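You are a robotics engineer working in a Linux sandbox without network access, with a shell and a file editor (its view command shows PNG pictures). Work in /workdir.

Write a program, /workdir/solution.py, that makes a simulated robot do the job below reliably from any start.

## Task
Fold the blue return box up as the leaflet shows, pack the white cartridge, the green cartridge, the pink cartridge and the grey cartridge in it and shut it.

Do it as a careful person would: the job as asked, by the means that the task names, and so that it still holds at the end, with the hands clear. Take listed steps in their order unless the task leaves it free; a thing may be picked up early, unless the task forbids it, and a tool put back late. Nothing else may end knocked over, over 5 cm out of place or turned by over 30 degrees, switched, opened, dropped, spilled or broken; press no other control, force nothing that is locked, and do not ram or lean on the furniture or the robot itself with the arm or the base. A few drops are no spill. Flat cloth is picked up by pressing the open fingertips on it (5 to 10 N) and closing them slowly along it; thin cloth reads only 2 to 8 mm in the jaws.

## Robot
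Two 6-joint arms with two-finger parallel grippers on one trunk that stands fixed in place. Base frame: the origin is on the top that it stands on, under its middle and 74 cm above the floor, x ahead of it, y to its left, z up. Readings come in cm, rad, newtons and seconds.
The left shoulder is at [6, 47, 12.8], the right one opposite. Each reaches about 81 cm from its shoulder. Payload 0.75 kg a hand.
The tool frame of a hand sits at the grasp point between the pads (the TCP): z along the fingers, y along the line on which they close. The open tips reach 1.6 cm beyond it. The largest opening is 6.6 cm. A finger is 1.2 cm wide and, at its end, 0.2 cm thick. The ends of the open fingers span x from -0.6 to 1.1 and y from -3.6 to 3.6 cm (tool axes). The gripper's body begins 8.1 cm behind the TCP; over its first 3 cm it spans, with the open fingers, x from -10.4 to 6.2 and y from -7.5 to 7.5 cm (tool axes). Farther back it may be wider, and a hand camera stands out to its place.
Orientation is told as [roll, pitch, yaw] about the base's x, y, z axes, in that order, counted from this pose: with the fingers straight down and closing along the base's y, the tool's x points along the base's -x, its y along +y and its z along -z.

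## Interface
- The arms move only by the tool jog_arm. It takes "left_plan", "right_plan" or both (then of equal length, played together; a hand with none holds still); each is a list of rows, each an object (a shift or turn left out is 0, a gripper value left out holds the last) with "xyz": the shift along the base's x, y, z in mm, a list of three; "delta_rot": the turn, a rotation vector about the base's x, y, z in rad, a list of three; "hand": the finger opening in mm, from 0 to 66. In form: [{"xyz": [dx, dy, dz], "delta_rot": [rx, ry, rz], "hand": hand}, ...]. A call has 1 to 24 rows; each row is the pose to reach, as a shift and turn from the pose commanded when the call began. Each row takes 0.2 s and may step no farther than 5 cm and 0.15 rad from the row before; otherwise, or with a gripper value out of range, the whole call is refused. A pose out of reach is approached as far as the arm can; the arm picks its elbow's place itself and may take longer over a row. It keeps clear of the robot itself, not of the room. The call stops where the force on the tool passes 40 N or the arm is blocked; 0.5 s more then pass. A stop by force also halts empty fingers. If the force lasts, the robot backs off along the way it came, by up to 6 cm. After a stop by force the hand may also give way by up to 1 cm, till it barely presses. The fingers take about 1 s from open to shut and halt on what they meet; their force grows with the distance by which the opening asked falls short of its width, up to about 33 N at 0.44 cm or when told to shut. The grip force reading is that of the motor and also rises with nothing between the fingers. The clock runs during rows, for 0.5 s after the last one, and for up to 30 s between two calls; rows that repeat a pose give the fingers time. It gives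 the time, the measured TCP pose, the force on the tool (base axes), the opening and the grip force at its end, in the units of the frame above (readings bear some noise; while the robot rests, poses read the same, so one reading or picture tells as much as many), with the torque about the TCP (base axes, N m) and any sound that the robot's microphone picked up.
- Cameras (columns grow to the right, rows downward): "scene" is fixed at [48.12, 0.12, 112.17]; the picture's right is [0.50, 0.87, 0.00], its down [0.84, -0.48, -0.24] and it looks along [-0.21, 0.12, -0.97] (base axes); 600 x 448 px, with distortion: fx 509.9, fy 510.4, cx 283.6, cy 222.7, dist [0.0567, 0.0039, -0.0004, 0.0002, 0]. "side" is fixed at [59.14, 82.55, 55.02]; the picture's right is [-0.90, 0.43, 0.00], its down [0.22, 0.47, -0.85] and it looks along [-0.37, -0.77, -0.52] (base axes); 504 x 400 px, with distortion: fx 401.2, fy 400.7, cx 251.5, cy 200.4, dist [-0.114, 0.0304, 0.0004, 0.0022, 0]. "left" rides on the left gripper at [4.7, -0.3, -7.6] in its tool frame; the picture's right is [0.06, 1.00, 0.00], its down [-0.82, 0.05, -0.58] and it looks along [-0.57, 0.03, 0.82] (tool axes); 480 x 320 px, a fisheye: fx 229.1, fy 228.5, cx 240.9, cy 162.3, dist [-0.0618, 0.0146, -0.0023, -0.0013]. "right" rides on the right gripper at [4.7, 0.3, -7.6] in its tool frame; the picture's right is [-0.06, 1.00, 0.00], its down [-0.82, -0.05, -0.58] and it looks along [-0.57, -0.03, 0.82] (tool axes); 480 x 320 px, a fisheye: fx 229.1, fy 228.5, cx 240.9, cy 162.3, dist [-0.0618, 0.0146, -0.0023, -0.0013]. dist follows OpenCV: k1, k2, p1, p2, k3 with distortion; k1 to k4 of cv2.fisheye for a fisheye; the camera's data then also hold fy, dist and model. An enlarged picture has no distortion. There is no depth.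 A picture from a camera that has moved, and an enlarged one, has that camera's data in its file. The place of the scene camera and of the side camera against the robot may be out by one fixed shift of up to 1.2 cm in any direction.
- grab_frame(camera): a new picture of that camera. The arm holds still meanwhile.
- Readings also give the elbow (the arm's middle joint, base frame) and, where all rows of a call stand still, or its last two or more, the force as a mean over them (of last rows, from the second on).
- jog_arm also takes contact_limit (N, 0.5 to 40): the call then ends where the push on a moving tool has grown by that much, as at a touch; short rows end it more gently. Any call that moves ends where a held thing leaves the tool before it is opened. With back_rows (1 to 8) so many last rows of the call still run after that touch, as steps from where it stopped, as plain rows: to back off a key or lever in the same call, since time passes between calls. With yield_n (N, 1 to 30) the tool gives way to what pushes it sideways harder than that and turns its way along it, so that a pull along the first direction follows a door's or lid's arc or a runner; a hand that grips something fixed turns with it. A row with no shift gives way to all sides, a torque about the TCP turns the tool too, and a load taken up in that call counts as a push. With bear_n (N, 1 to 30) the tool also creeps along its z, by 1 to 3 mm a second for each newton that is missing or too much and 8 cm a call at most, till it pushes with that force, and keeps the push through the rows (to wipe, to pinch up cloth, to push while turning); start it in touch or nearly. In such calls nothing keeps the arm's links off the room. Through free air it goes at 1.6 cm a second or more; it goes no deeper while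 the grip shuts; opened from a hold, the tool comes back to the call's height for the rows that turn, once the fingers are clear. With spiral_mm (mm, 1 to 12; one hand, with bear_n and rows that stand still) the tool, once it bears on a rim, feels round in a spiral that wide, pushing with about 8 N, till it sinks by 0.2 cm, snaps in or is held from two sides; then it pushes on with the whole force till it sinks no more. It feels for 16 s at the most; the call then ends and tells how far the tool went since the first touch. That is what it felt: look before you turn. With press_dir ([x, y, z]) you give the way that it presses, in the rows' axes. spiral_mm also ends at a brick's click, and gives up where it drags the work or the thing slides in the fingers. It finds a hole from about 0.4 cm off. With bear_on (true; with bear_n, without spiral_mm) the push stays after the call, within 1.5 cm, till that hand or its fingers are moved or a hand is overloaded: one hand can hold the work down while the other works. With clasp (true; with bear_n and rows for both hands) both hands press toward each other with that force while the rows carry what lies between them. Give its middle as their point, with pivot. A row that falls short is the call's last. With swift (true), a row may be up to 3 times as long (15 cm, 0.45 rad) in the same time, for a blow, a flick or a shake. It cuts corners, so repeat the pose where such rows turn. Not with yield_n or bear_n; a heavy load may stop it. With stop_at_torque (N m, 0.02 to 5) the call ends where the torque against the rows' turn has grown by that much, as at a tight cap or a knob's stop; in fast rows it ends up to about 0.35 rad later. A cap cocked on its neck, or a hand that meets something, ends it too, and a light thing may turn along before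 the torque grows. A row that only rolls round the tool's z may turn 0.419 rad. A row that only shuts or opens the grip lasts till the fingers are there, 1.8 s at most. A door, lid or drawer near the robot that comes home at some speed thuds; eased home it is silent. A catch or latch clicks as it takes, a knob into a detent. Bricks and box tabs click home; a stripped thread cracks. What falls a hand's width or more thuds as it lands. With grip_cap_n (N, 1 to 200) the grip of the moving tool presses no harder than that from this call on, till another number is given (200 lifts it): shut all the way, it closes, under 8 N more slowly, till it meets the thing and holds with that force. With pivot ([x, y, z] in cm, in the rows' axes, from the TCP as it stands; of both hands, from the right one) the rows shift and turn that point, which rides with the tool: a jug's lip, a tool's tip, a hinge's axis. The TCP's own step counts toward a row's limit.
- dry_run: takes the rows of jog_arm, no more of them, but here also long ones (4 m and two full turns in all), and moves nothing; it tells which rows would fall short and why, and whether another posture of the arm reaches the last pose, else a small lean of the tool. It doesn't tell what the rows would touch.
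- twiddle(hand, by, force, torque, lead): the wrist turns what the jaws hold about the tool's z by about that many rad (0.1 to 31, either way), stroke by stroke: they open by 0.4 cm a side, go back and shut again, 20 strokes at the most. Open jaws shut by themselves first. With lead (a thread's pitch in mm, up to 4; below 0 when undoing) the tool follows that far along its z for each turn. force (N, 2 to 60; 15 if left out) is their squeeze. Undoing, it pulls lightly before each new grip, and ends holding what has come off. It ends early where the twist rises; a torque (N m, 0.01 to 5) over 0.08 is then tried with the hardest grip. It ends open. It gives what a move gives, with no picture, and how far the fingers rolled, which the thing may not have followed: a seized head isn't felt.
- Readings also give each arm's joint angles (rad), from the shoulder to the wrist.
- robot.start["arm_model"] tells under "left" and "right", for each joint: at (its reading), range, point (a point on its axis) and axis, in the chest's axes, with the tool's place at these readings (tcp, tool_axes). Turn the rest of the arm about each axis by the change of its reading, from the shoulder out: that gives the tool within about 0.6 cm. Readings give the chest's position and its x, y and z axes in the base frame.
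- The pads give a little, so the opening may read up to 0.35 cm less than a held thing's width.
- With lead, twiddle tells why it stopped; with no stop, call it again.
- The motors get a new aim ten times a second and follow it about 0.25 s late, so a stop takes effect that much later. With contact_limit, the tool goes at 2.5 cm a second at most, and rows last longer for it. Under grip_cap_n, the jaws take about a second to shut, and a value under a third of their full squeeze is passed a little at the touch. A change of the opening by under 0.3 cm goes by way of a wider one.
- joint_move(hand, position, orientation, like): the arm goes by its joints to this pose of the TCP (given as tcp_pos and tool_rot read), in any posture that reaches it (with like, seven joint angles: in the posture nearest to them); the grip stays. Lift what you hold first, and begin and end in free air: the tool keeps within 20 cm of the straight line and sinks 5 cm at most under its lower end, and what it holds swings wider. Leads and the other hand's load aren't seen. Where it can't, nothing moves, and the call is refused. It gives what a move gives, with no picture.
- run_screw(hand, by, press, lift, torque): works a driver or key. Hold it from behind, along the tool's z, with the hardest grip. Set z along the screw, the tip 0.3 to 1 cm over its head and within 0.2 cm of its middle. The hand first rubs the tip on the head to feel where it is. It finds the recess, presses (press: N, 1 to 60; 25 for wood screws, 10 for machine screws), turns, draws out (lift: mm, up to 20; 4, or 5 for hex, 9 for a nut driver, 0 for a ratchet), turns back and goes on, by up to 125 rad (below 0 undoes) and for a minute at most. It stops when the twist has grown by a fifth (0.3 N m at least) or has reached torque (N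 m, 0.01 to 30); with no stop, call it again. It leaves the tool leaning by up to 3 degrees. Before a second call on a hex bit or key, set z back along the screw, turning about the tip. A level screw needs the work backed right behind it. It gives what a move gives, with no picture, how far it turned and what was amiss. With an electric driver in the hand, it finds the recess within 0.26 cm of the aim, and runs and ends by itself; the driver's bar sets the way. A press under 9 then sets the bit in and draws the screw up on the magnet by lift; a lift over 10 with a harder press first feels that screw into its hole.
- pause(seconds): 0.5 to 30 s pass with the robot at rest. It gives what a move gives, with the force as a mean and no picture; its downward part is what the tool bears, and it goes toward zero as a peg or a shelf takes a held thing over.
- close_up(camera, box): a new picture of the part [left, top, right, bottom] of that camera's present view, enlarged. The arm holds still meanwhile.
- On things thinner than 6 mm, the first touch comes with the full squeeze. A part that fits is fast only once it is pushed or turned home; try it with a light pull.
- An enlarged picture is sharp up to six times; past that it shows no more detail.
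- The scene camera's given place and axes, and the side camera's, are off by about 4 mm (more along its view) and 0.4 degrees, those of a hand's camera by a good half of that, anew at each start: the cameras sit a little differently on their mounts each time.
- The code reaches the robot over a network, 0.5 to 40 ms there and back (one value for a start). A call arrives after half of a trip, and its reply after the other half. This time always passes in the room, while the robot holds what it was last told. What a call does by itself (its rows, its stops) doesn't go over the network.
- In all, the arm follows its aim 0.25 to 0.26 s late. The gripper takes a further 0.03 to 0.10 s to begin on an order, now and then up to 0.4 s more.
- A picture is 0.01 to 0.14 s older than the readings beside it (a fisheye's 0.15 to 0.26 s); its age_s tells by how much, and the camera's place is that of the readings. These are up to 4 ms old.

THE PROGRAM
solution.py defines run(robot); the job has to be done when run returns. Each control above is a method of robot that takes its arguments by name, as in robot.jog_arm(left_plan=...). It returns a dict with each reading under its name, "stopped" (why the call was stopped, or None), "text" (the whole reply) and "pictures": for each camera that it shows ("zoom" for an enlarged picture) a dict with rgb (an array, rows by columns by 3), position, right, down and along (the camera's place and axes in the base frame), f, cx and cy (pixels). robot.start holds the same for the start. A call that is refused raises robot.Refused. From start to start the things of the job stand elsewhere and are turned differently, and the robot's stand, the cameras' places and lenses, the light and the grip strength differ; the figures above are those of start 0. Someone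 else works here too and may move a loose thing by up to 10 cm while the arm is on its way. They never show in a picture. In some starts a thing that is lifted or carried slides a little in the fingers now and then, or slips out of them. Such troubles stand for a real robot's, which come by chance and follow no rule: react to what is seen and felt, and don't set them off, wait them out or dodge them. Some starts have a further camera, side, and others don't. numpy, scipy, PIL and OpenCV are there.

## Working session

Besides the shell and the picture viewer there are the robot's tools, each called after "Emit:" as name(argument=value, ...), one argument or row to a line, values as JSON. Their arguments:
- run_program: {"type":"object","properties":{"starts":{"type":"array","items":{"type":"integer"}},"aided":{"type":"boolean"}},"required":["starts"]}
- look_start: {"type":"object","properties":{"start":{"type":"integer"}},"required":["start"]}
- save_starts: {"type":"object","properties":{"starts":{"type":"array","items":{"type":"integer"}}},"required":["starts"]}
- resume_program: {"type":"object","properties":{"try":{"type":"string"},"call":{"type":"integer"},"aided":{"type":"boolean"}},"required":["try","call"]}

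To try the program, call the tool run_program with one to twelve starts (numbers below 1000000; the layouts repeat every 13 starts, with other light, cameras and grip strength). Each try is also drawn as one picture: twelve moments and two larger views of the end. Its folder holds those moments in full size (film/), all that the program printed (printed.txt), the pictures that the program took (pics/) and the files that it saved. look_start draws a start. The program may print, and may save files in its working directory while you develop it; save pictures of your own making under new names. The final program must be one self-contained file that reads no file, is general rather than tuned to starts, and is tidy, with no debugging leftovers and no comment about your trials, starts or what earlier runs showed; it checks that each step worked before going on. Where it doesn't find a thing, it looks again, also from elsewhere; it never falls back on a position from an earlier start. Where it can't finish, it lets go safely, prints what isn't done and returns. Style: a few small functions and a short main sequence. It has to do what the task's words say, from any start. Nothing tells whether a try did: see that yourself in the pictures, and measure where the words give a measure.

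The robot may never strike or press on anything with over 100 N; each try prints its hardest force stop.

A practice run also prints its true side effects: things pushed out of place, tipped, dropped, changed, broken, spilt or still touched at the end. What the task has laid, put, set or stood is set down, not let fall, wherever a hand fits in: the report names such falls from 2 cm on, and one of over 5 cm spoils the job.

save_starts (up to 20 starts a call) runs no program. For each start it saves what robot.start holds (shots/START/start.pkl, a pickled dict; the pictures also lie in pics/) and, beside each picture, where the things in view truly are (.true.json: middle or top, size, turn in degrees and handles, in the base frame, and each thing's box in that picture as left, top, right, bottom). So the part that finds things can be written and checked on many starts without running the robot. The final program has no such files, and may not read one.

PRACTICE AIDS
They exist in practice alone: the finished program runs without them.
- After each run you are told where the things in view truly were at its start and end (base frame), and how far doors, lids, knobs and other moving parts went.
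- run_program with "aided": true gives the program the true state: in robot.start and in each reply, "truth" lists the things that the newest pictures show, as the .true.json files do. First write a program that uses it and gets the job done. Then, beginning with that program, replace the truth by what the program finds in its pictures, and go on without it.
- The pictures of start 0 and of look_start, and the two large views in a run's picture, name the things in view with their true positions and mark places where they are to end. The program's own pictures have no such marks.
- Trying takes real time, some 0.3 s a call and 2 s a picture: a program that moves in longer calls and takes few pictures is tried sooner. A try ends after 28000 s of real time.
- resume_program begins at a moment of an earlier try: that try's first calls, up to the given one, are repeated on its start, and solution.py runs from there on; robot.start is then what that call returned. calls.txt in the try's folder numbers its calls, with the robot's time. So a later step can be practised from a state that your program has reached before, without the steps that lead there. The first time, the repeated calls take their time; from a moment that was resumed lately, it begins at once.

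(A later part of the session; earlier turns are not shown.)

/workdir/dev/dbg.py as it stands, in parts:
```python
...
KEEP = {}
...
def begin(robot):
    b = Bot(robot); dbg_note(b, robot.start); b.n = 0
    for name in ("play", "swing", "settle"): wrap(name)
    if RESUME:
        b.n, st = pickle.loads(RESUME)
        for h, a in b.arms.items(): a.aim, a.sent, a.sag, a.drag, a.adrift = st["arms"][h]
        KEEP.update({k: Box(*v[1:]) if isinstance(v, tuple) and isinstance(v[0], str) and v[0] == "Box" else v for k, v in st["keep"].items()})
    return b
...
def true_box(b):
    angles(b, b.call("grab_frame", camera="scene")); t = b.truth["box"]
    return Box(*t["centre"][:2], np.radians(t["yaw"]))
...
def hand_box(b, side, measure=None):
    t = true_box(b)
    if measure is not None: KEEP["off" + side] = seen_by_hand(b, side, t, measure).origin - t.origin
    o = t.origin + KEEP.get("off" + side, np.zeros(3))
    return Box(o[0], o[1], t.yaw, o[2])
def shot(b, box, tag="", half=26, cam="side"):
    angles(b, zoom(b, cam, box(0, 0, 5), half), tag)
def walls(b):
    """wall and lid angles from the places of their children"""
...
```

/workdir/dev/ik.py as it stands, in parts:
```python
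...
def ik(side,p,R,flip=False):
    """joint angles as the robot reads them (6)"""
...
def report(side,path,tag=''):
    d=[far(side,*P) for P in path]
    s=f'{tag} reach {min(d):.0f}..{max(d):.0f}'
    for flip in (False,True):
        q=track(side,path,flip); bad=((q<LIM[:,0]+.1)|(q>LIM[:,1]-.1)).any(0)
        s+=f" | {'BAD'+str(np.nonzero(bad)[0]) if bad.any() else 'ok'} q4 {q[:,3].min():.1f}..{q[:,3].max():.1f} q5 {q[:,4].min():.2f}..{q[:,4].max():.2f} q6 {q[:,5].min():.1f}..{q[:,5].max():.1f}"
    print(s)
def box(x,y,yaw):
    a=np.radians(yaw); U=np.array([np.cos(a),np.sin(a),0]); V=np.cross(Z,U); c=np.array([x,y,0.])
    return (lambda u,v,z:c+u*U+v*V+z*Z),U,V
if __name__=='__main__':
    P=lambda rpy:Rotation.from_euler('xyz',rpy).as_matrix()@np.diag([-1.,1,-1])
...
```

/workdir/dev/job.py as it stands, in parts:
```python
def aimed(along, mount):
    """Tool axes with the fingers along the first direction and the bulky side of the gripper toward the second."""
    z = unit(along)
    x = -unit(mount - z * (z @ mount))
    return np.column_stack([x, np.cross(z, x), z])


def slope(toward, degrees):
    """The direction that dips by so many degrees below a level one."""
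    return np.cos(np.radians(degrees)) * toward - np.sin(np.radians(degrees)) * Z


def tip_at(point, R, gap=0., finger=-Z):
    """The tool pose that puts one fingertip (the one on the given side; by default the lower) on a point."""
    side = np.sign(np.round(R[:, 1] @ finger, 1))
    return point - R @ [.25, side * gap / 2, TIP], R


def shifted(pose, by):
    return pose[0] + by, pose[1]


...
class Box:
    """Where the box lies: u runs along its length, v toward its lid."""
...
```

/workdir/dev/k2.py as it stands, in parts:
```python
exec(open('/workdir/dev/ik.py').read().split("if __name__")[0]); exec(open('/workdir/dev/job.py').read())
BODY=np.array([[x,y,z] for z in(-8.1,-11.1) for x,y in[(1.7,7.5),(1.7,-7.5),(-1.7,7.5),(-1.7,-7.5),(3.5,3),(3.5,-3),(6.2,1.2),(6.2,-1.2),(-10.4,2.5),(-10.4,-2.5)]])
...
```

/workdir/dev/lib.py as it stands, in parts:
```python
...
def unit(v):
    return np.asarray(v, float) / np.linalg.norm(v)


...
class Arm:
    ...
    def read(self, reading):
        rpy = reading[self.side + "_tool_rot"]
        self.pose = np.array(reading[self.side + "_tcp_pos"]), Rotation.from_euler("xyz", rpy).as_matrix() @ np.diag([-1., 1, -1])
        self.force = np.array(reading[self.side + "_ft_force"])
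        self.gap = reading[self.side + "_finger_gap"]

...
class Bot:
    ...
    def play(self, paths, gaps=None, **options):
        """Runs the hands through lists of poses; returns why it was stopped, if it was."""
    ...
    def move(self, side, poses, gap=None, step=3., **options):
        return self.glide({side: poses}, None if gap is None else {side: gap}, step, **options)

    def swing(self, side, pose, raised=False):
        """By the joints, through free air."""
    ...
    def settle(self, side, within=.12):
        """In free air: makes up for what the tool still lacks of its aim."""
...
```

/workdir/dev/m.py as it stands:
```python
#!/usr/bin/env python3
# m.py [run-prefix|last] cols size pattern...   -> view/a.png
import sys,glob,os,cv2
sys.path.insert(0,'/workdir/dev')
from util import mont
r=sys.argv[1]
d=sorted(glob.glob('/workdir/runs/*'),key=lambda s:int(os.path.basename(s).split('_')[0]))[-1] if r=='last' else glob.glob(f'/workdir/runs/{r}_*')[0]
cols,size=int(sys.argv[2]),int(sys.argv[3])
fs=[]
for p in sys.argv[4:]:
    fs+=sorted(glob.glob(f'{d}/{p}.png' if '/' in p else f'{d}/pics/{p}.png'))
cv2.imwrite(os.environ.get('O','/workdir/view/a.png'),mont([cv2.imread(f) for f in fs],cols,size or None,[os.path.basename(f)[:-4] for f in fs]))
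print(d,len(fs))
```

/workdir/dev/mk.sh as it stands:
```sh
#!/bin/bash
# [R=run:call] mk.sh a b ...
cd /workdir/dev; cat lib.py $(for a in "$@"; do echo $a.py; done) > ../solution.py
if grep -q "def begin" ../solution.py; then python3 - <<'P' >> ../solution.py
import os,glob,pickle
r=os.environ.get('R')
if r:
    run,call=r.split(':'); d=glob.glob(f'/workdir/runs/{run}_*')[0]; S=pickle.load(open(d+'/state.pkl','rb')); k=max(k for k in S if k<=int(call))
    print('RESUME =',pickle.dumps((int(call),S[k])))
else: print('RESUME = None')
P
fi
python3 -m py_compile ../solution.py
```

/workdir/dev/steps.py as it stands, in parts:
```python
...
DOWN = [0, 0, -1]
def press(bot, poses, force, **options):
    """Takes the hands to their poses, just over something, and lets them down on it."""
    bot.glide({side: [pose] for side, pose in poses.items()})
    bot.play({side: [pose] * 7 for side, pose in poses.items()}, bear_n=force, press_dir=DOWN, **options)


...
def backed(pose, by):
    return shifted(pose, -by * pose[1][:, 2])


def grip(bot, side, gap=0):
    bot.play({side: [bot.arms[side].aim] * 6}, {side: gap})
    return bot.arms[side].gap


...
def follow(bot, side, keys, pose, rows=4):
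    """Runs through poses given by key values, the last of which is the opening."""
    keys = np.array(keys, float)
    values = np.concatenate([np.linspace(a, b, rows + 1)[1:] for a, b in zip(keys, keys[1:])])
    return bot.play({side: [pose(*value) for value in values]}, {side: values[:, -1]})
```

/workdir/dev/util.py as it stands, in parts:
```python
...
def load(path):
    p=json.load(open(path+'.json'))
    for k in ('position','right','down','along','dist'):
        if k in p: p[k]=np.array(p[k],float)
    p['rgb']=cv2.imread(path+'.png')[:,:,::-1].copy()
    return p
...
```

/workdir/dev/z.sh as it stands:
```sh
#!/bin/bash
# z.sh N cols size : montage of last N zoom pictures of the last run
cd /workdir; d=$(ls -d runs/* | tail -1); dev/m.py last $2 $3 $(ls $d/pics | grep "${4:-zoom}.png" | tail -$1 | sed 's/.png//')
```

Emit:
resume_program(
  try="runs/056_start0",
  call=368,
  aided=true,
)

```text
start 0: the program ran to its end; ended at 543 s after 106 calls; force stops 0; side effects: none; picture: runs/057_start0/film.png
truly, at the start (base frame, cm): blue return box middle [26.3, -10.1, 0.2], turned 69.0 degrees; white cartridge middle [33.4, 44.7, 1.5], turned 168.0 degrees; blue return box inside top [26.0, -9.9, 0.3], turned 69.0 degrees; green cartridge middle [31.7, 38.2, 1.5], turned 162.0 degrees; pink cartridge middle [30.0, 31.8, 1.5], turned 168.0 degrees; grey cartridge middle [28.3, 25.3, 1.5], turned 162.0 degrees; blue return box left front ear middle [30.5, -26.1, 0.2], turned to -0.0 degrees (shut 90.0, open 0.0); small filter tray middle [30.8, 35.0, 0.6], turned 165.0 degrees; blue return box left inner wall middle [18.9, -29.6, 0.2], turned to 0.0 degrees (shut 90.0, open 0.0); blue return box left wall top middle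 [20.1, -26.4, 0.2], turned to 0.0 degrees (shut 90.0, open 0.0); blue return box left outer wall middle [21.3, -23.2, 0.2], turned to 0.0 degrees (shut 90.0, open 0.0); blue return box front wall middle [35.5, -13.6, 0.2], turned to 0.0 degrees (shut 90.0, open 0.0); blue return box left back ear middle [12.5, -19.2, 0.2], turned to 0.0 degrees (shut 90.0, open 0.0); blue return box right inner wall middle [33.8, 9.5, 0.2], turned to 0.0 degrees (shut 90.0, open 0.0)
truly, at the end (base frame, cm): blue return box middle [29.4, 2.0, 0.2], turned 75.0 degrees; white cartridge middle [32.0, 3.1, 1.4], turned 166.0 degrees; blue return box inside top [29.0, 2.2, 0.3], turned 75.0 degrees; green cartridge middle [30.6, -3.3, 1.4], turned 167.0 degrees; pink cartridge middle [27.4, 7.6, 1.4], turned 166.0 degrees; grey cartridge middle [26.3, 1.0, 1.4], turned 166.0 degrees; blue return box tuck flap middle [24.1, 3.4, 22.2], turned to -0.0 degrees (shut 90.0, open 0.0); blue return box right lid wing middle [26.7, 15.2, 13.1], turned to 1.5 degrees (shut 90.0, open 0.0); blue return box lid middle [23.5, 3.6, 12.9], turned to 2.6 degrees (shut 90.0, open 0.0); blue return box back wall middle [23.0, 3.7, 3.3], turned to 91.2 degrees (shut 90.0, open 0.0); blue return box right wall top middle [32.1, 12.2, 6.5], turned to 82.0 degrees (shut 90.0, open 0.0); blue return box left lid wing middle [20.4, -8.0, 13.1], turned to -1.2 degrees (shut 90.0, open 0.0); blue return box right inner wall middle [32.0, 11.8, 3.4], turned to 97.3 degrees (shut 90.0, open 0.0); blue return box right outer wall middle [32.2, 12.5, 3.3], turned to 89.6 degrees (shut 90.0, open 0.0); blue return box left wall top middle [26.7, -8.1, 6.5], turned to 79.9 degrees (shut 90.0, open 0.0); blue return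 box left front ear middle [30.5, -9.1, 3.5], turned to 89.6 degrees (shut 90.0, open 0.0)
truly, parts that move: blue return box left front ear turns from 90 (shut) to 0 (open) degrees: -0 at the start, -0 to 90.8 on the way, 89.6 at the end; blue return box left inner wall turns from 90 (shut) to 0 (open) degrees: 0 at the start, 0 to 108.8 on the way, 98.7 at the end; blue return box left wall top turns from 90 (shut) to 0 (open) degrees: 0 at the start, 0 to 80.6 on the way, 79.9 at the end; blue return box left outer wall turns from 90 (shut) to 0 (open) degrees: 0 at the start, 0 to 90.5 on the way, 89.6 at the end; blue return box front wall turns from 90 (shut) to 0 (open) degrees: 0 at the start, 0 to 84.3 on the way, 84.3 at the end; blue return box left back ear turns from 90 (shut) to 0 (open) degrees: 0 at the start, 0 to 89.5 on the way, 89.5 at the end; blue return box right inner wall turns from 90 (shut) to 0 (open) degrees: 0 at the start, 0 to 104.7 on the way, 97.3 at the end; blue return box right outer wall turns from 90 (shut) to 0 (open) degrees: 89.8 at the start, 89.6 to 90.4 on the way, 89.6 at the end
371 WALLS o+=90 i+=104 fe+=90@129 t+=77 F=84@84 B=84@84 right lid wing=1@84 lid=-0@84 i-=99 fe-=90@127 [28.5, 2.8, 0.2] 91.0 0
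375  t+=77 i+=102 right lid wing=1 o+=90 fe+=90 F=84 B=84 t-=81 [([26.5, 2.8, 0.2], 90.0, 0)]
  ! 382 heard: click, click
385 WALLS t+=82 right lid wing=1@84 i+=97 o+=90 fe+=90@128 lid=-0@84 F=84@84 B=84@84 t-=81 [26.5, 2.9, 0.2] 90.0 0
388 WALLS left lid wing=-1@84 t-=81 fe-=90@128 o-=90 i-=99 lid=-0@84 F=84@84 t+=82 be-=90@128 [26.5, 2.9, 0.2] 90.0 0
389  left lid wing=-1 t-=81 fe-=90 o-=90 i-=99 be-=90 F=84 [([26.5, 2.9, 0.2], 90.0, 0)]
grey 3.4
406  B=84 t-=81 left lid wing=-1 i-=99 be-=90 o-=90 F=84 fe-=90 [([26.5, 2.9, 0.2], 90.0, 0)]
pink 3.39
423  right lid wing=1 t+=82 i+=97 B=84 o+=90 fe+=90 F=84 t-=81 [([26.5, 2.9, 0.2], 90.0, 0)]
green 3.4
  ! 437 left hand out of reach, approached as far as the arm can: row 6 (row 6: the arm is stretched; short by 0.7 cm and 0.0 rad)
438  t-=81 fe-=90 i-=99 F=84 o-=90 left lid wing=-1 be-=90 B=84 [([26.5, 2.9, 0.2], 90.0, 0)]
white 3.34
454 WALLS lid=-0@84 F=84@84 t+=82 fe+=90@128 t-=81 i+=97 B=84@84 o+=90 fe-=90@128 [26.5, 2.9, 0.2] 90.0 0
458 WALLS right lid wing=1@84 t+=82 o+=90 i+=97 fe+=90@128 left lid wing=-1@84 lid=-0@84 t-=81 [26.5, 2.9, 0.2] 90.0 0
462 WALLS right lid wing=2@90 lid=10@90 t+=82 i+=97 o+=90 B=85@84 fe+=90@129 left lid wing=-1@90 F=84@85 [26.7, 2.8, 0.2] 89.0 0
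465 WALLS right lid wing=3@97 lid=12@96 t+=82 i+=97 o+=90 fe+=90@129 B=90@91 left lid wing=-1@96 F=84@84 [26.7, 2.7, 0.2] 89.0 0
468 WALLS right lid wing=3@94 lid=5@94 t+=82 i+=97 o+=90 B=91@91 fe+=90@129 left lid wing=-1@94 F=84@84 [28.5, 2.2, 0.2] 80.0 0
471 WALLS right lid wing=2@94 lid=5@94 t+=82 i+=97 o+=90 B=91@91 fe+=90@129 F=84@85 left lid wing=-1@93 [29.4, 2.1, 0.2] 75.0 0
474 WALLS right lid wing=2@93 lid=3@92 B=91@91 t+=82 left lid wing=-1@92 i+=97 o+=90 t-=80 fe-=90@129 [29.4, 2.0, 0.2] 75.0 0
```

```bash
cd /workdir
cat > dev/s4.py <<'E'
def lid_axes(box, angle):
    """The lid's hinge, the direction up the lid and that out of its inner face, at an angle from upright."""
    t = np.radians(angle)
    return box(0, 7.3, 6.5), np.cos(t) * Z - np.sin(t) * box.V, -np.sin(t) * Z - np.cos(t) * box.V
def lid_pose(box, end, angle, u, n, gap):
    """The pose with the lid's edge between the jaws, by the place of the fingertip in front of it."""
    hinge, S, N = lid_axes(box, angle)
    R = aimed(-end * box.U - .27 * S, S)
    return tip_at(hinge + end * u * box.U + 8.9 * S + n * N, R, gap, N)
def tuck_pose(box, angle, fold, radius):
    hinge, S, N = lid_axes(box, angle); t = np.radians(fold)
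    return tip_at(hinge + 2 * box.U + 13 * S + radius * (np.cos(t) * S + np.sin(t) * N) + .5 * (np.sin(t) * S - np.cos(t) * N), aimed(slope(unit(.8 * box.U + .6 * box.V), 45), Z))
WING = [(-6, 13.3, -2.6, 0), (-6, 13.6, 0, 1.3), (-6, 13.1, 2.2, 3.4), (-6, 11.8, 3.6, 4.8), (-6, 10.2, 4., 5.2), (-6, 8.5, 3.8, 4.8), (-6, 7.4, 3., 3.8)]
E
cat > dev/k5.py <<'E'
exec(open('/workdir/dev/ik.py').read().split("if __name__")[0]); exec(open('/workdir/dev/job.py').read()); exec(open('/workdir/dev/s4.py').read())
for B in (Box(26.5,3,np.pi/2),Box(29,-2,np.pi/2)):
  for side,end in (('left',1),('right',-1)):
    report(side,[lid_pose(B,end,-6,u,2.5,5) for u in (19,15,11,7)],'approach')
    report(side,[lid_pose(B,end,*k) for k in WING]+[lid_pose(B,end,a,7.4,.5,.7) for a in range(-6,77,4)]+[lid_pose(B,end,74,u,.5,.7) for u in (10,14)],'wing')
  report('right',[tuck_pose(B,58,f,3.5) for f in range(-20,120,10)],'tuck')
E
python3 dev/k5.py
```

```text
approach reach 15..22 | ok q4 1.6..2.2 q5 0.75..1.12 q6 -2.7..-2.4 | ok q4 -1.5..-0.9 q5 -1.12..-0.75 q6 0.5..0.7
wing reach 16..32 | ok q4 1.6..2.2 q5 0.76..1.48 q6 -2.7..-1.4 | ok q4 -1.5..-0.9 q5 -1.48..-0.76 q6 0.5..1.8
approach reach 18..26 | ok q4 2.0..2.4 q5 0.67..0.88 q6 -2.7..-2.5 | ok q4 -1.2..-0.8 q5 -0.88..-0.67 q6 0.4..0.6
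wing reach 20..35 | ok q4 1.8..2.4 q5 0.68..1.40 q6 -2.7..-1.3 | ok q4 -1.4..-0.8 q5 -1.40..-0.68 q6 0.4..1.8
tuck reach 54..57 | ok q4 0.8..0.8 q5 1.26..1.41 q6 -1.6..-1.4 | ok q4 -2.4..-2.3 q5 -1.41..-1.26 q6 1.6..1.7
approach reach 19..27 | ok q4 1.8..2.3 q5 0.72..0.97 q6 -2.7..-2.5 | ok q4 -1.3..-0.9 q5 -0.97..-0.72 q6 0.5..0.6
wing reach 21..37 | ok q4 1.7..2.2 q5 0.73..1.42 q6 -2.7..-1.3 | ok q4 -1.4..-0.9 q5 -1.42..-0.73 q6 0.5..1.8
approach reach 17..24 | ok q4 1.7..2.2 q5 0.79..1.12 q6 -2.6..-2.5 | ok q4 -1.5..-1.0 q5 -1.12..-0.79 q6 0.5..0.7
wing reach 18..34 | ok q4 1.6..2.1 q5 0.80..1.47 q6 -2.6..-1.3 | ok q4 -1.5..-1.0 q5 -1.47..-0.80 q6 0.5..1.8
tuck reach 52..55 | ok q4 0.8..0.8 q5 1.29..1.44 q6 -1.7..-1.6 | ok q4 -2.4..-2.3 q5 -1.44..-1.29 q6 1.4..1.6
```

```bash
cd /workdir; cat > dev/e43.py <<'E'
def run(robot):
    b = bot = begin(robot); left = b.arms[L]; right = b.arms[Rt]
    box = true_box(b)
    b.move(L, [shifted(left.aim, 5 * Z + 10 * X + 20 * Y)], gap=0)
    P = lambda end, *k: lid_pose(box, end, *k)
    b.swing(Rt, shifted(P(-1, -6, 17.5, 2.5, 5), 2 * Z), True); b.move(Rt, [P(-1, -6, 17, 2.5, 5)], gap=5); b.settle(Rt)
    b.move(Rt, [P(-1, -6, 7.5, 2.5, 5)], step=1.5); print(grip(b, Rt)); box = walls(b)
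    new = Box(30.5, -1, np.pi / 2); p, R = right.aim; Q = new.R @ box.R.T
    b.move(Rt, [(new.origin + Q @ (p - box.origin), Q @ R)], step=.8); box = walls(b)
    b.swing(L, shifted(P(1, -6, 17.5, -3, 0), 2 * Z), True); b.move(L, [P(1, -6, 17, -2.6, 0), P(1, *WING[0])]); b.settle(L); shot(b, box, cam="scene")
    for a, c in zip(WING, WING[1:] + [(-6, 7.4, .5, .9)]):
        follow(b, L, [a, c], lambda *k: P(1, *k), 3); walls(b)
    print(grip(b, L)); box = walls(b); shot(b, box, cam="scene")
    grip(b, Rt, 4); b.move(Rt, [P(-1, -6, 17.3, 2, 4)], step=1.5); b.move(Rt, [P(-1, -6, 17.3, -2.6, 0)], gap=0); b.move(Rt, [P(-1, *WING[0])]); b.settle(Rt)
    for a, c in zip(WING, WING[1:]):
        follow(b, Rt, [a, c], lambda *k: P(-1, *k), 3); walls(b)
    shot(b, box, cam="scene")
    b.play({L: [P(1, a, 7.4, .4, .6) for a in range(-4, 59, 2)], Rt: [P(-1, a, 7.4, 3, 3.8) for a in range(-4, 59, 2)]}); walls(b); shot(b, box, cam="scene")
E
R=057:454 dev/mk.sh model job steps dbg s4 e43
```

```text
(no output)
```

Emit:
resume_program(
  try="runs/057_start0",
  call=454,
  aided=true,
)

```text
start 0: the program ran to its end; ended at 580 s after 73 calls; force stops 0; side effects: filter box right dust is still touched; picture: runs/058_start0/film.png
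truly, at the start (base frame, cm): blue return box middle [26.3, -10.1, 0.2], turned 69.0 degrees; white cartridge middle [33.4, 44.7, 1.5], turned 168.0 degrees; blue return box inside top [26.0, -9.9, 0.3], turned 69.0 degrees; green cartridge middle [31.7, 38.2, 1.5], turned 162.0 degrees; pink cartridge middle [30.0, 31.8, 1.5], turned 168.0 degrees; grey cartridge middle [28.3, 25.3, 1.5], turned 162.0 degrees; blue return box left front ear middle [30.5, -26.1, 0.2], turned to -0.0 degrees (shut 90.0, open 0.0); small filter tray middle [30.8, 35.0, 0.6], turned 165.0 degrees; blue return box left inner wall middle [18.9, -29.6, 0.2], turned to 0.0 degrees (shut 90.0, open 0.0); blue return box left wall top middle [20.1, -26.4, 0.2], turned to 0.0 degrees (shut 90.0, open 0.0); blue return box left outer wall middle [21.3, -23.2, 0.2], turned to 0.0 degrees (shut 90.0, open 0.0); blue return box front wall middle [35.5, -13.6, 0.2], turned to 0.0 degrees (shut 90.0, open 0.0); blue return box left back ear middle [12.5, -19.2, 0.2], turned to 0.0 degrees (shut 90.0, open 0.0); blue return box right inner wall middle [33.8, 9.5, 0.2], turned to 0.0 degrees (shut 90.0, open 0.0)
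truly, at the end (base frame, cm): blue return box middle [39.0, -0.6, 0.2], turned 109.0 degrees; white cartridge middle [41.2, 2.3, 1.4], turned -160.0 degrees; blue return box inside top [38.7, -0.7, 0.3], turned 109.0 degrees; green cartridge middle [43.1, -3.8, 1.4], turned -157.0 degrees; pink cartridge middle [34.6, 3.5, 1.4], turned -161.0 degrees; grey cartridge middle [36.8, -3.0, 1.4], turned -158.0 degrees; blue return box right lid wing middle [33.8, 10.4, 9.4], turned to 6.2 degrees (shut 90.0, open 0.0); blue return box right wall top middle [35.5, 9.4, 6.5], turned to 85.5 degrees (shut 90.0, open 0.0); blue return box right inner wall middle [35.7, 9.0, 3.4], turned to 93.9 degrees (shut 90.0, open 0.0); blue return box right outer wall middle [35.4, 9.7, 3.3], turned to 89.5 degrees (shut 90.0, open 0.0); blue return box back wall middle [32.5, -2.9, 3.3], turned to 84.8 degrees (shut 90.0, open 0.0); blue return box lid middle [37.6, -1.1, 9.6], turned to 66.3 degrees (shut 90.0, open 0.0); blue return box left back ear middle [38.8, -11.8, 3.4], turned to 89.5 degrees (shut 90.0, open 0.0); blue return box right front ear middle [39.3, 10.7, 3.5], turned to 89.6 degrees (shut 90.0, open 0.0); blue return box left lid wing middle [41.7, -12.4, 9.6], turned to 0.9 degrees (shut 90.0, open 0.0); blue return box left wall top middle [42.5, -10.5, 6.5], turned to 80.4 degrees (shut 90.0, open 0.0)
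truly, parts that move: blue return box left front ear turns from 90 (shut) to 0 (open) degrees: -0 at the start, -0 to 89.5 on the way, 89.5 at the end; blue return box left inner wall turns from 90 (shut) to 0 (open) degrees: 0 at the start, 0 to 98.7 on the way, 98.7 at the end; blue return box left wall top turns from 90 (shut) to 0 (open) degrees: 0 at the start, 0 to 80.6 on the way, 80.4 at the end; blue return box left outer wall turns from 90 (shut) to 0 (open) degrees: 0 at the start, 0 to 89.6 on the way, 89.6 at the end; blue return box front wall turns from 90 (shut) to 0 (open) degrees: 0 at the start, 0 to 84.3 on the way, 84.3 at the end; blue return box left back ear turns from 90 (shut) to 0 (open) degrees: 0 at the start, 0 to 89.5 on the way, 89.5 at the end; blue return box right inner wall turns from 90 (shut) to 0 (open) degrees: 0 at the start, 0 to 104.1 on the way, 93.9 at the end; blue return box right outer wall turns from 90 (shut) to 0 (open) degrees: 89.8 at the start, 89.5 to 90.4 on the way, 89.5 at the end
4 t-=81 be-=90@130 i-=99 o-=90 B=84@85 fe-=90@128 right lid wing=1@85 [29.6, -0.6, 0.2] 92.0 0
472  right lid wing=1 t-=81 be-=90 i-=99 be+=90 o-=90 t+=82 [([29.7, -0.7, 0.2], 92.0, 0)]
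475 WALLS left lid wing=0@84 right lid wing=4@85 lid=0@84 t-=81 be-=90@129 t+=82 be+=90@128 i-=99 o-=90 [29.9, -0.9, 0.2] 91.0 0
478 WALLS left lid wing=0@84 right lid wing=15@88 lid=0@84 t-=81 be-=90@128 t+=82 be+=90@129 i-=99 o-=90 [30.5, -1.3, 0.2] 89.0 0
481 WALLS left lid wing=0@84 right lid wing=18@88 lid=-0@84 t-=81 be-=90@129 be+=90@130 t+=82 i-=99 o-=90 [31.1, -1.8, 0.2] 86.0 0
484 WALLS left lid wing=2@84 right lid wing=16@87 lid=-0@84 t-=81 be-=90@128 be+=90@129 i-=99 t+=82 o-=90 [31.7, -2.4, 0.2] 83.0 0
487 WALLS left lid wing=3@85 right lid wing=16@87 lid=1@84 t-=81 be-=90@128 be+=90@127 t+=82 i-=99 o-=90 [32.0, -2.7, 0.2] 81.0 0
490 WALLS left lid wing=2@85 right lid wing=12@86 lid=-0@84 t-=81 be-=90@129 be+=90@128 i-=99 t+=82 o-=90 [31.9, -2.7, 0.2] 82.0 0
493 WALLS left lid wing=2@85 right lid wing=7@85 lid=-1@84 t-=81 be-=90@130 be+=90@128 t+=82 i-=99 o-=90 [31.1, -1.9, 0.2] 86.0 0
0.0
496 WALLS left lid wing=2@84 right lid wing=6@85 lid=-0@84 t-=81 be-=90@128 t+=82 be+=90@129 i-=99 o-=90 [30.8, -1.7, 0.2] 88.0 0
497  left lid wing=2 right lid wing=6 t-=81 be-=90 t+=82 be+=90 i-=99 o-=90 [([30.8, -1.7, 0.2], 88.0, 0)]
506 WALLS left lid wing=2@84 right lid wing=6@85 lid=-0@84 be+=90@129 t+=82 be-=90@128 t-=81 B=84@84 i+=97 [30.8, -1.7, 0.2] 88.0 0
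509 WALLS left lid wing=3@86 right lid wing=6@86 lid=2@85 be+=90@128 t+=82 be-=90@129 t-=81 B=84@85 i+=97 [31.6, -0.8, 0.1] 90.0 0
512 WALLS left lid wing=2@85 right lid wing=6@86 lid=2@85 be+=90@129 be-=90@128 t+=82 t-=81 B=84@84 i+=97 [32.6, 0.8, 0.2] 92.0 0
515 WALLS left lid wing=3@86 right lid wing=6@86 lid=2@85 be+=90@128 be-=90@129 t+=82 t-=81 B=84@83 i+=97 [33.0, 1.1, 0.2] 93.0 0
518 WALLS left lid wing=3@85 right lid wing=6@86 lid=2@85 be-=90@128 be+=90@129 t+=82 t-=81 B=84@83 i+=97 [33.3, 1.3, 0.2] 95.0 0
521 WALLS left lid wing=1@85 right lid wing=6@86 lid=1@85 be-=90@129 be+=90@129 t+=82 t-=81 B=84@85 i+=97 [33.3, 1.3, 0.2] 95.0 0
522  left lid wing=1 right lid wing=6 lid=1 be-=90 be+=90 t+=82 t-=81 B=84 i+=97 [([33.3, 1.3, 0.2], 95.0, 0)]
526 WALLS right lid wing=6@120 t+=86 be+=90@129 i+=94 o+=90 B=85@86 lid=66@119 be-=90@131 fe+=90@129 left lid wing=1@120 [39.0, -0.6, 0.2] 109.0 0
527  right lid wing=6 t+=86 i+=94 o+=90 B=85 lid=66 be-=90 fe+=90 left lid wing=1 t-=80 [([39.0, -0.6, 0.2], 109.0, 0)]
```

```bash
cd /workdir; dev/z.sh 4 2 500
```

```text
/workdir/runs/058_start0 4
```

View /workdir/view/a.png

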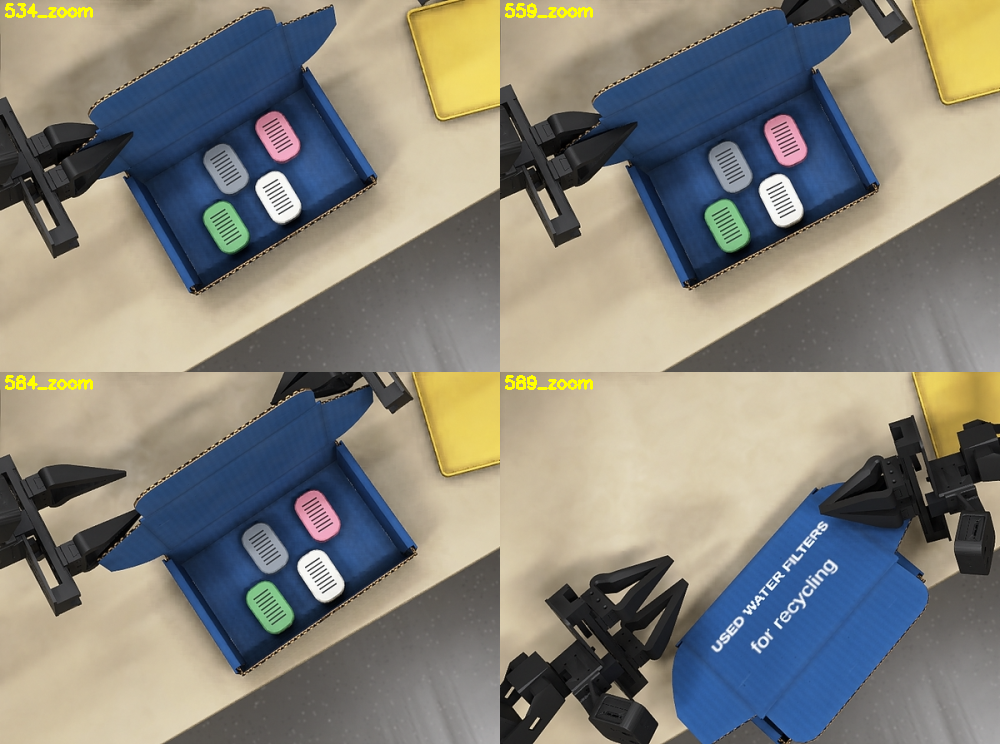

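```bash
cd /workdir
cat > dev/s4.py <<'E'
def lid_axes(box, angle):
    """The lid's hinge, the direction up the lid and that out of its inner face, at an angle from upright."""
    t = np.radians(angle)
    return box(0, 7.3, 6.5), np.cos(t) * Z - np.sin(t) * box.V, -np.sin(t) * Z - np.cos(t) * box.V
def lid_pose(box, end, angle, u, s, n, turn, gap):
    """The pose with the lid's edge between the jaws, by the place of the fingertip in front of it."""
    hinge, S, N = lid_axes(box, angle); t = np.radians(turn)
    R = aimed(-np.cos(t) * end * box.U - np.sin(t) * N - .27 * S, S)
    return tip_at(hinge + end * u * box.U + s * S + n * N, R, gap, N)
def tuck_pose(box, angle, fold, radius):
    hinge, S, N = lid_axes(box, angle); t = np.radians(fold)
    return tip_at(hinge + 6 * box.U + 13 * S + radius * (np.cos(t) * S + np.sin(t) * N) + .6 * (np.sin(t) * S - np.cos(t) * N), aimed(slope(box.U, 65) + .2 * box.V, -box.V))
WING = [(12.9, 6.2, -2.8, 0, 6), (12.9, 6.2, -1, 0, 6), (12.8, 6.2, 2.3, 12, 6), (12.4, 6.2, 3.7, 30, 6), (11.3, 6.4, 4.4, 45, 6), (9.9, 7, 4.5, 32, 6), (8.2, 8, 3.7, 10, 6), (7.3, 9, 3., 0, 4.8)]
def hold_front(b, side, end, force):
    box = hand_box(b, side); arm = b.arms[side]
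    G = box(0, -7, 4), aimed(-Z, end * box.U)
    b.swing(side, backed(G, 11))
    b.move(side, [backed(G, 5)], gap=4); b.settle(side)
    b.move(side, [G], step=1); print(grip(b, side))
def fold_wing(b, side, end):
    box = hand_box(b, side); P = lambda *k: lid_pose(box, end, -6, *k)
    b.swing(side, shifted(P(17.5, 6.2, -3, 0, 6), 2 * Z), True); b.move(side, [P(17, 6.2, -2.8, 0, 6), P(*WING[0])], gap=6); b.settle(side)
    for a, c in zip(WING, WING[1:] + [(7.3, 9.3, .6, 0, 1.1)]):
        follow(b, side, [a, c], P, 4); walls(b)
    print(grip(b, side)); walls(b); shot(b, box, cam="scene")
E
cat > dev/e43.py <<'E'
def run(robot):
    b = bot = begin(robot); left = b.arms[L]; right = b.arms[Rt]
    hold_front(b, L, 1, 15); box = true_box(b)
    new = Box(29, -1, np.pi / 2); p, R = left.aim; Q = new.R @ box.R.T
    b.move(L, [(new.origin + Q @ (p - box.origin), Q @ R)], step=.8)
    b.play({L: [left.aim] * 7}, bear_n=14, press_dir=DOWN, bear_on=True); walls(b)
    fold_wing(b, Rt, -1); box = true_box(b)
    P = lambda *k: lid_pose(box, -1, -6, *k)
    follow(b, Rt, [(7.3, 9.3, .6, 0, 1.1), (7.3, 9, 3, 0, 4.8), (13, 9, 3, 0, 4.8)], P); walls(b)
E
R=057:454 dev/mk.sh model job steps dbg s4 e43
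```

```text
(no output)
```

Emit:
resume_program(
  try="runs/057_start0",
  call=454,
  aided=true,
)

```text
start 0: the program ran to its end; ended at 561 s after 52 calls; force stops 0; side effects: filter box front is still touched; picture: runs/059_start0/film.png
truly, at the start (base frame, cm): blue return box middle [26.3, -10.1, 0.2], turned 69.0 degrees; white cartridge middle [33.4, 44.7, 1.5], turned 168.0 degrees; blue return box inside top [26.0, -9.9, 0.3], turned 69.0 degrees; green cartridge middle [31.7, 38.2, 1.5], turned 162.0 degrees; pink cartridge middle [30.0, 31.8, 1.5], turned 168.0 degrees; grey cartridge middle [28.3, 25.3, 1.5], turned 162.0 degrees; blue return box left front ear middle [30.5, -26.1, 0.2], turned to -0.0 degrees (shut 90.0, open 0.0); small filter tray middle [30.8, 35.0, 0.6], turned 165.0 degrees; blue return box left inner wall middle [18.9, -29.6, 0.2], turned to 0.0 degrees (shut 90.0, open 0.0); blue return box left wall top middle [20.1, -26.4, 0.2], turned to 0.0 degrees (shut 90.0, open 0.0); blue return box left outer wall middle [21.3, -23.2, 0.2], turned to 0.0 degrees (shut 90.0, open 0.0); blue return box front wall middle [35.5, -13.6, 0.2], turned to 0.0 degrees (shut 90.0, open 0.0); blue return box left back ear middle [12.5, -19.2, 0.2], turned to 0.0 degrees (shut 90.0, open 0.0); blue return box right inner wall middle [33.8, 9.5, 0.2], turned to 0.0 degrees (shut 90.0, open 0.0)
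truly, at the end (base frame, cm): blue return box middle [29.5, -1.6, 0.2], turned 91.0 degrees; white cartridge middle [31.9, 0.0, 1.4], turned -177.0 degrees; blue return box inside top [29.1, -1.6, 0.3], turned 91.0 degrees; green cartridge middle [32.0, -6.5, 1.4], turned -179.0 degrees; pink cartridge middle [26.3, 3.1, 1.4], turned -179.0 degrees; grey cartridge middle [26.7, -3.4, 1.4], turned -178.0 degrees; blue return box front wall middle [36.2, -1.5, 3.3], turned to 88.7 degrees (shut 90.0, open 0.0); blue return box left lid wing middle [23.8, -11.1, 13.3], turned to 95.9 degrees (shut 90.0, open 0.0); blue return box right front ear middle [33.0, 9.0, 3.2], turned to 89.6 degrees (shut 90.0, open 0.0); blue return box left front ear middle [33.4, -12.0, 3.2], turned to 89.6 degrees (shut 90.0, open 0.0); blue return box right inner wall middle [29.3, 8.5, 3.4], turned to 97.3 degrees (shut 90.0, open 0.0); blue return box left inner wall middle [29.6, -11.7, 3.5], turned to 98.8 degrees (shut 90.0, open 0.0); blue return box right outer wall middle [29.3, 9.3, 3.3], turned to 89.6 degrees (shut 90.0, open 0.0); blue return box right wall top middle [29.3, 8.9, 6.5], turned to 82.0 degrees (shut 90.0, open 0.0); blue return box left outer wall middle [29.6, -12.4, 3.3], turned to 89.6 degrees (shut 90.0, open 0.0); blue return box left wall top middle [29.6, -12.1, 6.5], turned to 80.5 degrees (shut 90.0, open 0.0)
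truly, parts that move: blue return box left front ear turns from 90 (shut) to 0 (open) degrees: -0 at the start, -0 to 89.6 on the way, 89.6 at the end; blue return box left inner wall turns from 90 (shut) to 0 (open) degrees: 0 at the start, 0 to 98.8 on the way, 98.8 at the end; blue return box left wall top turns from 90 (shut) to 0 (open) degrees: 0 at the start, 0 to 80.6 on the way, 80.5 at the end; blue return box left outer wall turns from 90 (shut) to 0 (open) degrees: 0 at the start, 0 to 89.6 on the way, 89.6 at the end; blue return box front wall turns from 90 (shut) to 0 (open) degrees: 0 at the start, 0 to 88.7 on the way, 88.7 at the end; blue return box left back ear turns from 90 (shut) to 0 (open) degrees: 0 at the start, 0 to 89.6 on the way, 89.5 at the end; blue return box right inner wall turns from 90 (shut) to 0 (open) degrees: 0 at the start, 0 to 97.3 on the way, 97.3 at the end; blue return box lid turns from 90 (shut) to 0 (open) degrees: -0.3 at the start, -5.2 to 2.3 on the way, -4.6 at the end
455  F=84 t+=82 t-=81 i+=97 B=84 o+=90 i-=99 be+=90 [([26.5, 2.9, 0.2], 90.0, 0)]
0.23
463  F=85 i+=97 i-=99 o+=90 t+=82 o-=90 t-=81 B=84 be+=90 be-=90 [([26.5, 2.8, 0.2], 90.0, 0)]
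467 WALLS F=87@87 i+=97 i-=99 o+=90 t+=82 o-=90 t-=81 B=84@85 be+=90@128 be-=90@129 [29.3, -1.4, 0.2] 90.0 0
468  F=87 i+=97 i-=99 o+=90 t+=82 o-=90 t-=81 B=84 be+=90 be-=90 [([29.3, -1.4, 0.2], 90.0, 0)]
476 WALLS F=87@87 left lid wing=3@86 i+=97 i-=99 o+=90 t+=82 o-=90 t-=81 be-=90@129 B=84@85 [29.3, -1.5, 0.2] 90.0 0
479 WALLS F=88@87 left lid wing=22@95 be-=90@132 t-=80 i+=97 i-=99 o+=90 t+=82 o-=90 B=88@89 [29.4, -1.5, 0.2] 91.0 0
482 WALLS F=89@87 left lid wing=46@100 t-=80 be-=90@132 i+=97 i-=99 o-=90 o+=90 t+=82 B=88@91 [29.4, -1.5, 0.2] 91.0 1
485 WALLS F=89@89 left lid wing=71@101 t-=80 be-=90@132 o-=90 i-=99 i+=97 o+=90 t+=82 B=88@87 [29.5, -1.6, 0.2] 91.0 0
488 WALLS F=89@89 left lid wing=103@100 t-=80 be-=90@132 o-=90 i-=99 i+=97 lid=2@90 o+=90 t+=82 [29.5, -1.6, 0.2] 91.0 0
491 WALLS F=89@89 left lid wing=137@94 lid=-4@87 t-=80 i+=97 be-=90@132 i-=99 o+=90 t+=82 [29.5, -1.6, 0.2] 91.0 0
494 WALLS F=89@89 left lid wing=140@88 lid=-5@82 i+=97 i-=99 o+=90 t-=80 t+=82 o-=90 [29.5, -1.6, 0.2] 91.0 0
497 WALLS F=89@89 left lid wing=171@83 lid=-5@82 i+=97 i-=99 o+=90 t+=82 o-=90 t-=80 [29.5, -1.6, 0.2] 91.0 0
0.72
500 WALLS F=89@89 left lid wing=172@83 lid=-5@82 i+=97 i-=99 o+=90 t+=82 o-=90 t-=80 [29.5, -1.6, 0.2] 91.0 0
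502  F=89 left lid wing=172 lid=-5 fe-=90 i+=97 i-=99 o+=90 t+=82 o-=90 [([29.5, -1.6, 0.2], 91.0, 0)]
503  F=89 left lid wing=172 lid=-5 fe-=90 i+=97 i-=99 o+=90 t+=82 o-=90 [([29.5, -1.6, 0.2], 91.0, 0)]
506 WALLS F=89@89 left lid wing=96@93 fe-=90@134 i+=97 i-=99 o+=90 t+=82 o-=90 t-=80 be-=90@129 [29.5, -1.6, 0.2] 91.0 0
```

```bash
cd /workdir
cat > dev/e44.py <<'E'
def run(robot):
    b = bot = begin(robot); left = b.arms[L]; right = b.arms[Rt]
    b.move(Rt, [shifted(right.aim, -6 * Y + 8 * Z)])
    grip(b, L, 4); b.move(L, [shifted(left.aim, 9 * Z), shifted(left.aim, 14 * Z + 20 * Y)])
    hold_front(b, Rt, -1, 15)
    b.play({Rt: [right.aim] * 7}, bear_n=14, press_dir=DOWN, bear_on=True)
    fold_wing(b, L, 1); box = true_box(b)
    KEEP["box"] = box
    P = lambda a: lid_pose(box, 1, a, 7.3, 9.3, .45, 0, .7)
    b.play({L: [P(a) for a in range(-4, 23, 2)]}); walls(b)
    grip(b, Rt, 4); b.move(Rt, [shifted(right.aim, 6 * Z - 2 * box.V), shifted(right.aim, 18 * Z - 8 * box.V - 5 * box.U)], gap=0); walls(b)
    b.play({L: [P(a) for a in range(24, 47, 2)]}); walls(b); shot(b, box, cam="scene")
    b.move(Rt, [tuck_pose(box, 46, -35, 4.5)]); b.settle(Rt); shot(b, box, cam="scene")
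    for f in (-35, 5, 45, 85):
        b.play({Rt: [tuck_pose(box, 46, k, 4.2) for k in range(f + 5, f + 41, 5)]}); walls(b)
    shot(b, box, cam="scene")
E
R=059:506 dev/mk.sh model job steps dbg s4 e44
```

```text
(no output)
```

Emit:
resume_program(
  try="runs/059_start0",
  call=506,
  aided=true,
)

```text
start 0: the program ran to its end; ended at 621 s after 76 calls; force stops 5, the hardest at 40 N; side effects: filter box front is still touched; filter box lid is still touched; filter box right dust is still touched; filter box flap is still touched; picture: runs/060_start0/film.png
truly, at the start (base frame, cm): blue return box middle [26.3, -10.1, 0.2], turned 69.0 degrees; white cartridge middle [33.4, 44.7, 1.5], turned 168.0 degrees; blue return box inside top [26.0, -9.9, 0.3], turned 69.0 degrees; green cartridge middle [31.7, 38.2, 1.5], turned 162.0 degrees; pink cartridge middle [30.0, 31.8, 1.5], turned 168.0 degrees; grey cartridge middle [28.3, 25.3, 1.5], turned 162.0 degrees; blue return box left front ear middle [30.5, -26.1, 0.2], turned to -0.0 degrees (shut 90.0, open 0.0); small filter tray middle [30.8, 35.0, 0.6], turned 165.0 degrees; blue return box left inner wall middle [18.9, -29.6, 0.2], turned to 0.0 degrees (shut 90.0, open 0.0); blue return box left wall top middle [20.1, -26.4, 0.2], turned to 0.0 degrees (shut 90.0, open 0.0); blue return box left outer wall middle [21.3, -23.2, 0.2], turned to 0.0 degrees (shut 90.0, open 0.0); blue return box front wall middle [35.5, -13.6, 0.2], turned to 0.0 degrees (shut 90.0, open 0.0); blue return box left back ear middle [12.5, -19.2, 0.2], turned to 0.0 degrees (shut 90.0, open 0.0); blue return box right inner wall middle [33.8, 9.5, 0.2], turned to 0.0 degrees (shut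 90.0, open 0.0)
truly, at the end (base frame, cm): blue return box middle [33.6, -2.3, 1.9], turned 108.0 degrees; white cartridge middle [33.0, -0.3, 3.0], turned -158.0 degrees; blue return box inside top [33.3, -2.4, 2.0], turned 108.0 degrees; green cartridge middle [34.6, -6.9, 3.3], turned -155.0 degrees; pink cartridge middle [28.5, 1.4, 3.0], turned -159.0 degrees; grey cartridge middle [30.6, -4.8, 3.3], turned -159.0 degrees; blue return box front wall middle [40.1, 0.0, 4.7], turned to 88.8 degrees (shut 90.0, open 0.0); blue return box right lid wing middle [29.6, 4.6, 12.8], turned to 172.0 degrees (shut 90.0, open 0.0); blue return box right wall top middle [30.5, 8.0, 7.8], turned to 82.0 degrees (shut 90.0, open 0.0); blue return box lid middle [31.6, -2.5, 13.2], turned to 41.7 degrees (shut 90.0, open 0.0); blue return box right inner wall middle [30.6, 7.5, 4.7], turned to 97.3 degrees (shut 90.0, open 0.0); blue return box right outer wall middle [30.3, 8.1, 4.6], turned to 89.6 degrees (shut 90.0, open 0.0); blue return box right front ear middle [34.0, 9.0, 4.3], turned to 89.6 degrees (shut 90.0, open 0.0); blue return box tuck flap middle [36.8, -0.4, 20.5], turned to -17.9 degrees (shut 90.0, open 0.0); blue return box right back ear middle [26.9, 6.7, 4.7], turned to 89.6 degrees (shut 90.0, open 0.0); blue return box left front ear middle [40.6, -11.0, 5.2], turned to 89.6 degrees (shut 90.0, open 0.0)
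truly, parts that move: blue return box left front ear turns from 90 (shut) to 0 (open) degrees: -0 at the start, -0 to 89.6 on the way, 89.6 at the end; blue return box left inner wall turns from 90 (shut) to 0 (open) degrees: 0 at the start, 0 to 99.5 on the way, 99.5 at the end; blue return box left wall top turns from 90 (shut) to 0 (open) degrees: 0 at the start, 0 to 80.6 on the way, 79.7 at the end; blue return box left outer wall turns from 90 (shut) to 0 (open) degrees: 0 at the start, 0 to 89.6 on the way, 89.6 at the end; blue return box front wall turns from 90 (shut) to 0 (open) degrees: 0 at the start, 0 to 91.2 on the way, 88.8 at the end; blue return box left back ear turns from 90 (shut) to 0 (open) degrees: 0 at the start, 0 to 89.6 on the way, 89.5 at the end; blue return box right inner wall turns from 90 (shut) to 0 (open) degrees: 0 at the start, 0 to 97.3 on the way, 97.3 at the end; blue return box lid turns from 90 (shut) to 0 (open) degrees: -0.3 at the start, -5.2 to 48.9 on the way, 41.7 at the end
lid wing=172@85 t+=82 lid=36@84 tuck flap=-3 be+=90@106 i+=97 o+=90 i-=99 t-=80 fe+=90@116 [35.7, -2.9, 5.2] 86.0 22
  ! 564 the right forearm leant on something, up to 4 N
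566 WALLS F=84@97 right lid wing=172@91 t+=82 lid=49@90 i+=97 o+=90 be+=90@110 fe+=90@118 tuck flap=-17 i-=99 t-=80 [36.3, -3.8, 5.2] 84.0 24
567  F=84 right lid wing=172 t+=82 lid=49 i+=97 o+=90 be+=90 fe+=90 tuck flap=-17 i-=99 [([36.3, -3.8, 5.2], 84.0, 24)]
STOP 568 stopped in row 4 (right hand): the force on the tool passed its limit at 40 N (the readings are from after the stop); the commanded pose is now the measured one
  ! 568 the right forearm leant on something, up to 6 N
  ! 568 stops so far: 1, the hardest at 40 N
569  F=84 right lid wing=172 t+=82 lid=43 fe+=90 i+=97 be+=90 tuck flap=-27 o+=90 i-=99 t-=80 [([35.4, -3.8, 3.4], 86.0, 15)]
STOP 570 stopped in row 4 (right hand): the force on the tool passed its limit at 40 N (the readings are from after the stop); the commanded pose is now the measured one
  ! 570 the right forearm leant on something, up to 5 N
  ! 570 stops so far: 2, the hardest at 40 N
572 WALLS F=84@90 right lid wing=172@100 t+=82 lid=38@98 fe+=90@125 tuck flap=-34 be+=90@124 i+=97 o+=90 i-=99 [34.4, -3.5, 2.2] 88.0 9
STOP 573 stopped in row 4 (right hand): the force on the tool passed its limit at 40 N (the readings are from after the stop); the commanded pose is now the measured one
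  ! 573 the right forearm leant on something, up to 5 N
  ! 573 stops so far: 3, the hardest at 40 N
575 WALLS F=84@88 right lid wing=172@107 t+=82 lid=45@104 i+=97 o+=90 fe+=90@120 be+=90@121 tuck flap=-21 i-=99 t-=80 [33.6, -2.9, 2.6] 96.0 6
STOP 576 stopped in row 5 (right hand): the force on the tool passed its limit at 40 N (the readings are from after the stop); the commanded pose is now the measured one
  ! 576 stops so far: 4, the hardest at 40 N
578 WALLS F=86@88 right lid wing=172@110 t+=82 lid=44@107 i+=97 o+=90 fe+=90@121 be+=90@123 tuck flap=-21 i-=99 t-=80 [33.8, -2.6, 2.4] 103.0 4
STOP 579 stopped in row 4 (right hand): the force on the tool passed its limit at 40 N (the readings are from after the stop); the commanded pose is now the measured one
  ! 579 stops so far: 5, the hardest at 40 N
581 WALLS F=89@87 right lid wing=172@111 t+=82 lid=42@110 i+=97 o+=90 fe+=90@124 tuck flap=-18 be+=90@124 i-=100 t-=80 [33.6, -2.3, 1.9] 108.0 4
582  F=89 right lid wing=172 t+=82 lid=42 i+=97 o+=90 fe+=90 tuck flap=-18 be+=90 fe-=90 i-=100 [([33.6, -2.3, 1.9], 108.0, 4)]
```

```bash
cd /workdir; dev/z.sh 4 2 500; cut -c1-190 $(ls -d runs/* | tail -1)/printed.txt | head -12
```

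```text
/workdir/runs/060_start0 4
510  left lid wing=96 t+=82 o+=90 right lid wing=1 i+=97 be+=90 t-=80 be-=90 lid=-1 [([29.5, -1.6, 0.2], 91.0, 0)]
0.24
520  F=89 i+=97 i-=99 t+=82 o+=90 t-=80 o-=90 B=84 be+=90 be-=90 [([31.1, -1.5, 0.2], 91.0, 0)]
529 WALLS F=89@89 right lid wing=3@85 i+=97 i-=99 t+=82 o+=90 be+=90@128 t-=80 o-=90 B=84@84 [31.2, -1.5, 0.2] 91.0 0
532 WALLS F=90@89 right lid wing=24@95 be+=90@132 t+=82 i+=97 i-=99 o+=90 t-=80 o-=90 B=88@87 [31.3, -1.3, 0.2] 90.0 0
535 WALLS F=90@89 right lid wing=46@99 t+=82 be+=90@133 i+=97 i-=99 o+=90 t-=80 o-=90 B=88@89 [31.3, -1.3, 0.2] 90.0 0
538 WALLS F=90@89 right lid wing=69@100 t+=82 be+=90@133 o+=90 i+=97 i-=99 t-=80 o-=90 B=88@89 [31.3, -1.3, 0.2] 90.0 0
541 WALLS F=90@91 right lid wing=96@99 t+=82 be+=90@132 o+=90 i+=97 i-=99 lid=2@89 t-=80 o-=90 [31.4, -1.3, 0.2] 90.0 0
544 WALLS F=90@91 right lid wing=125@95 lid=-3@87 t+=82 be+=90@132 i+=97 i-=99 o+=90 t-=80 [31.4, -1.3, 0.2] 90.0 0
547 WALLS F=90@91 right lid wing=133@91 lid=-4@83 i+=97 t+=82 i-=99 o+=90 t-=80 o-=90 [31.4, -1.3, 0.2] 90.0 0
550 WALLS F=90@91 right lid wing=168@85 lid=-2@83 i+=97 i-=99 t+=82 o+=90 t-=80 o-=90 [31.4, -1.3, 0.2] 90.0 0
0.58
```

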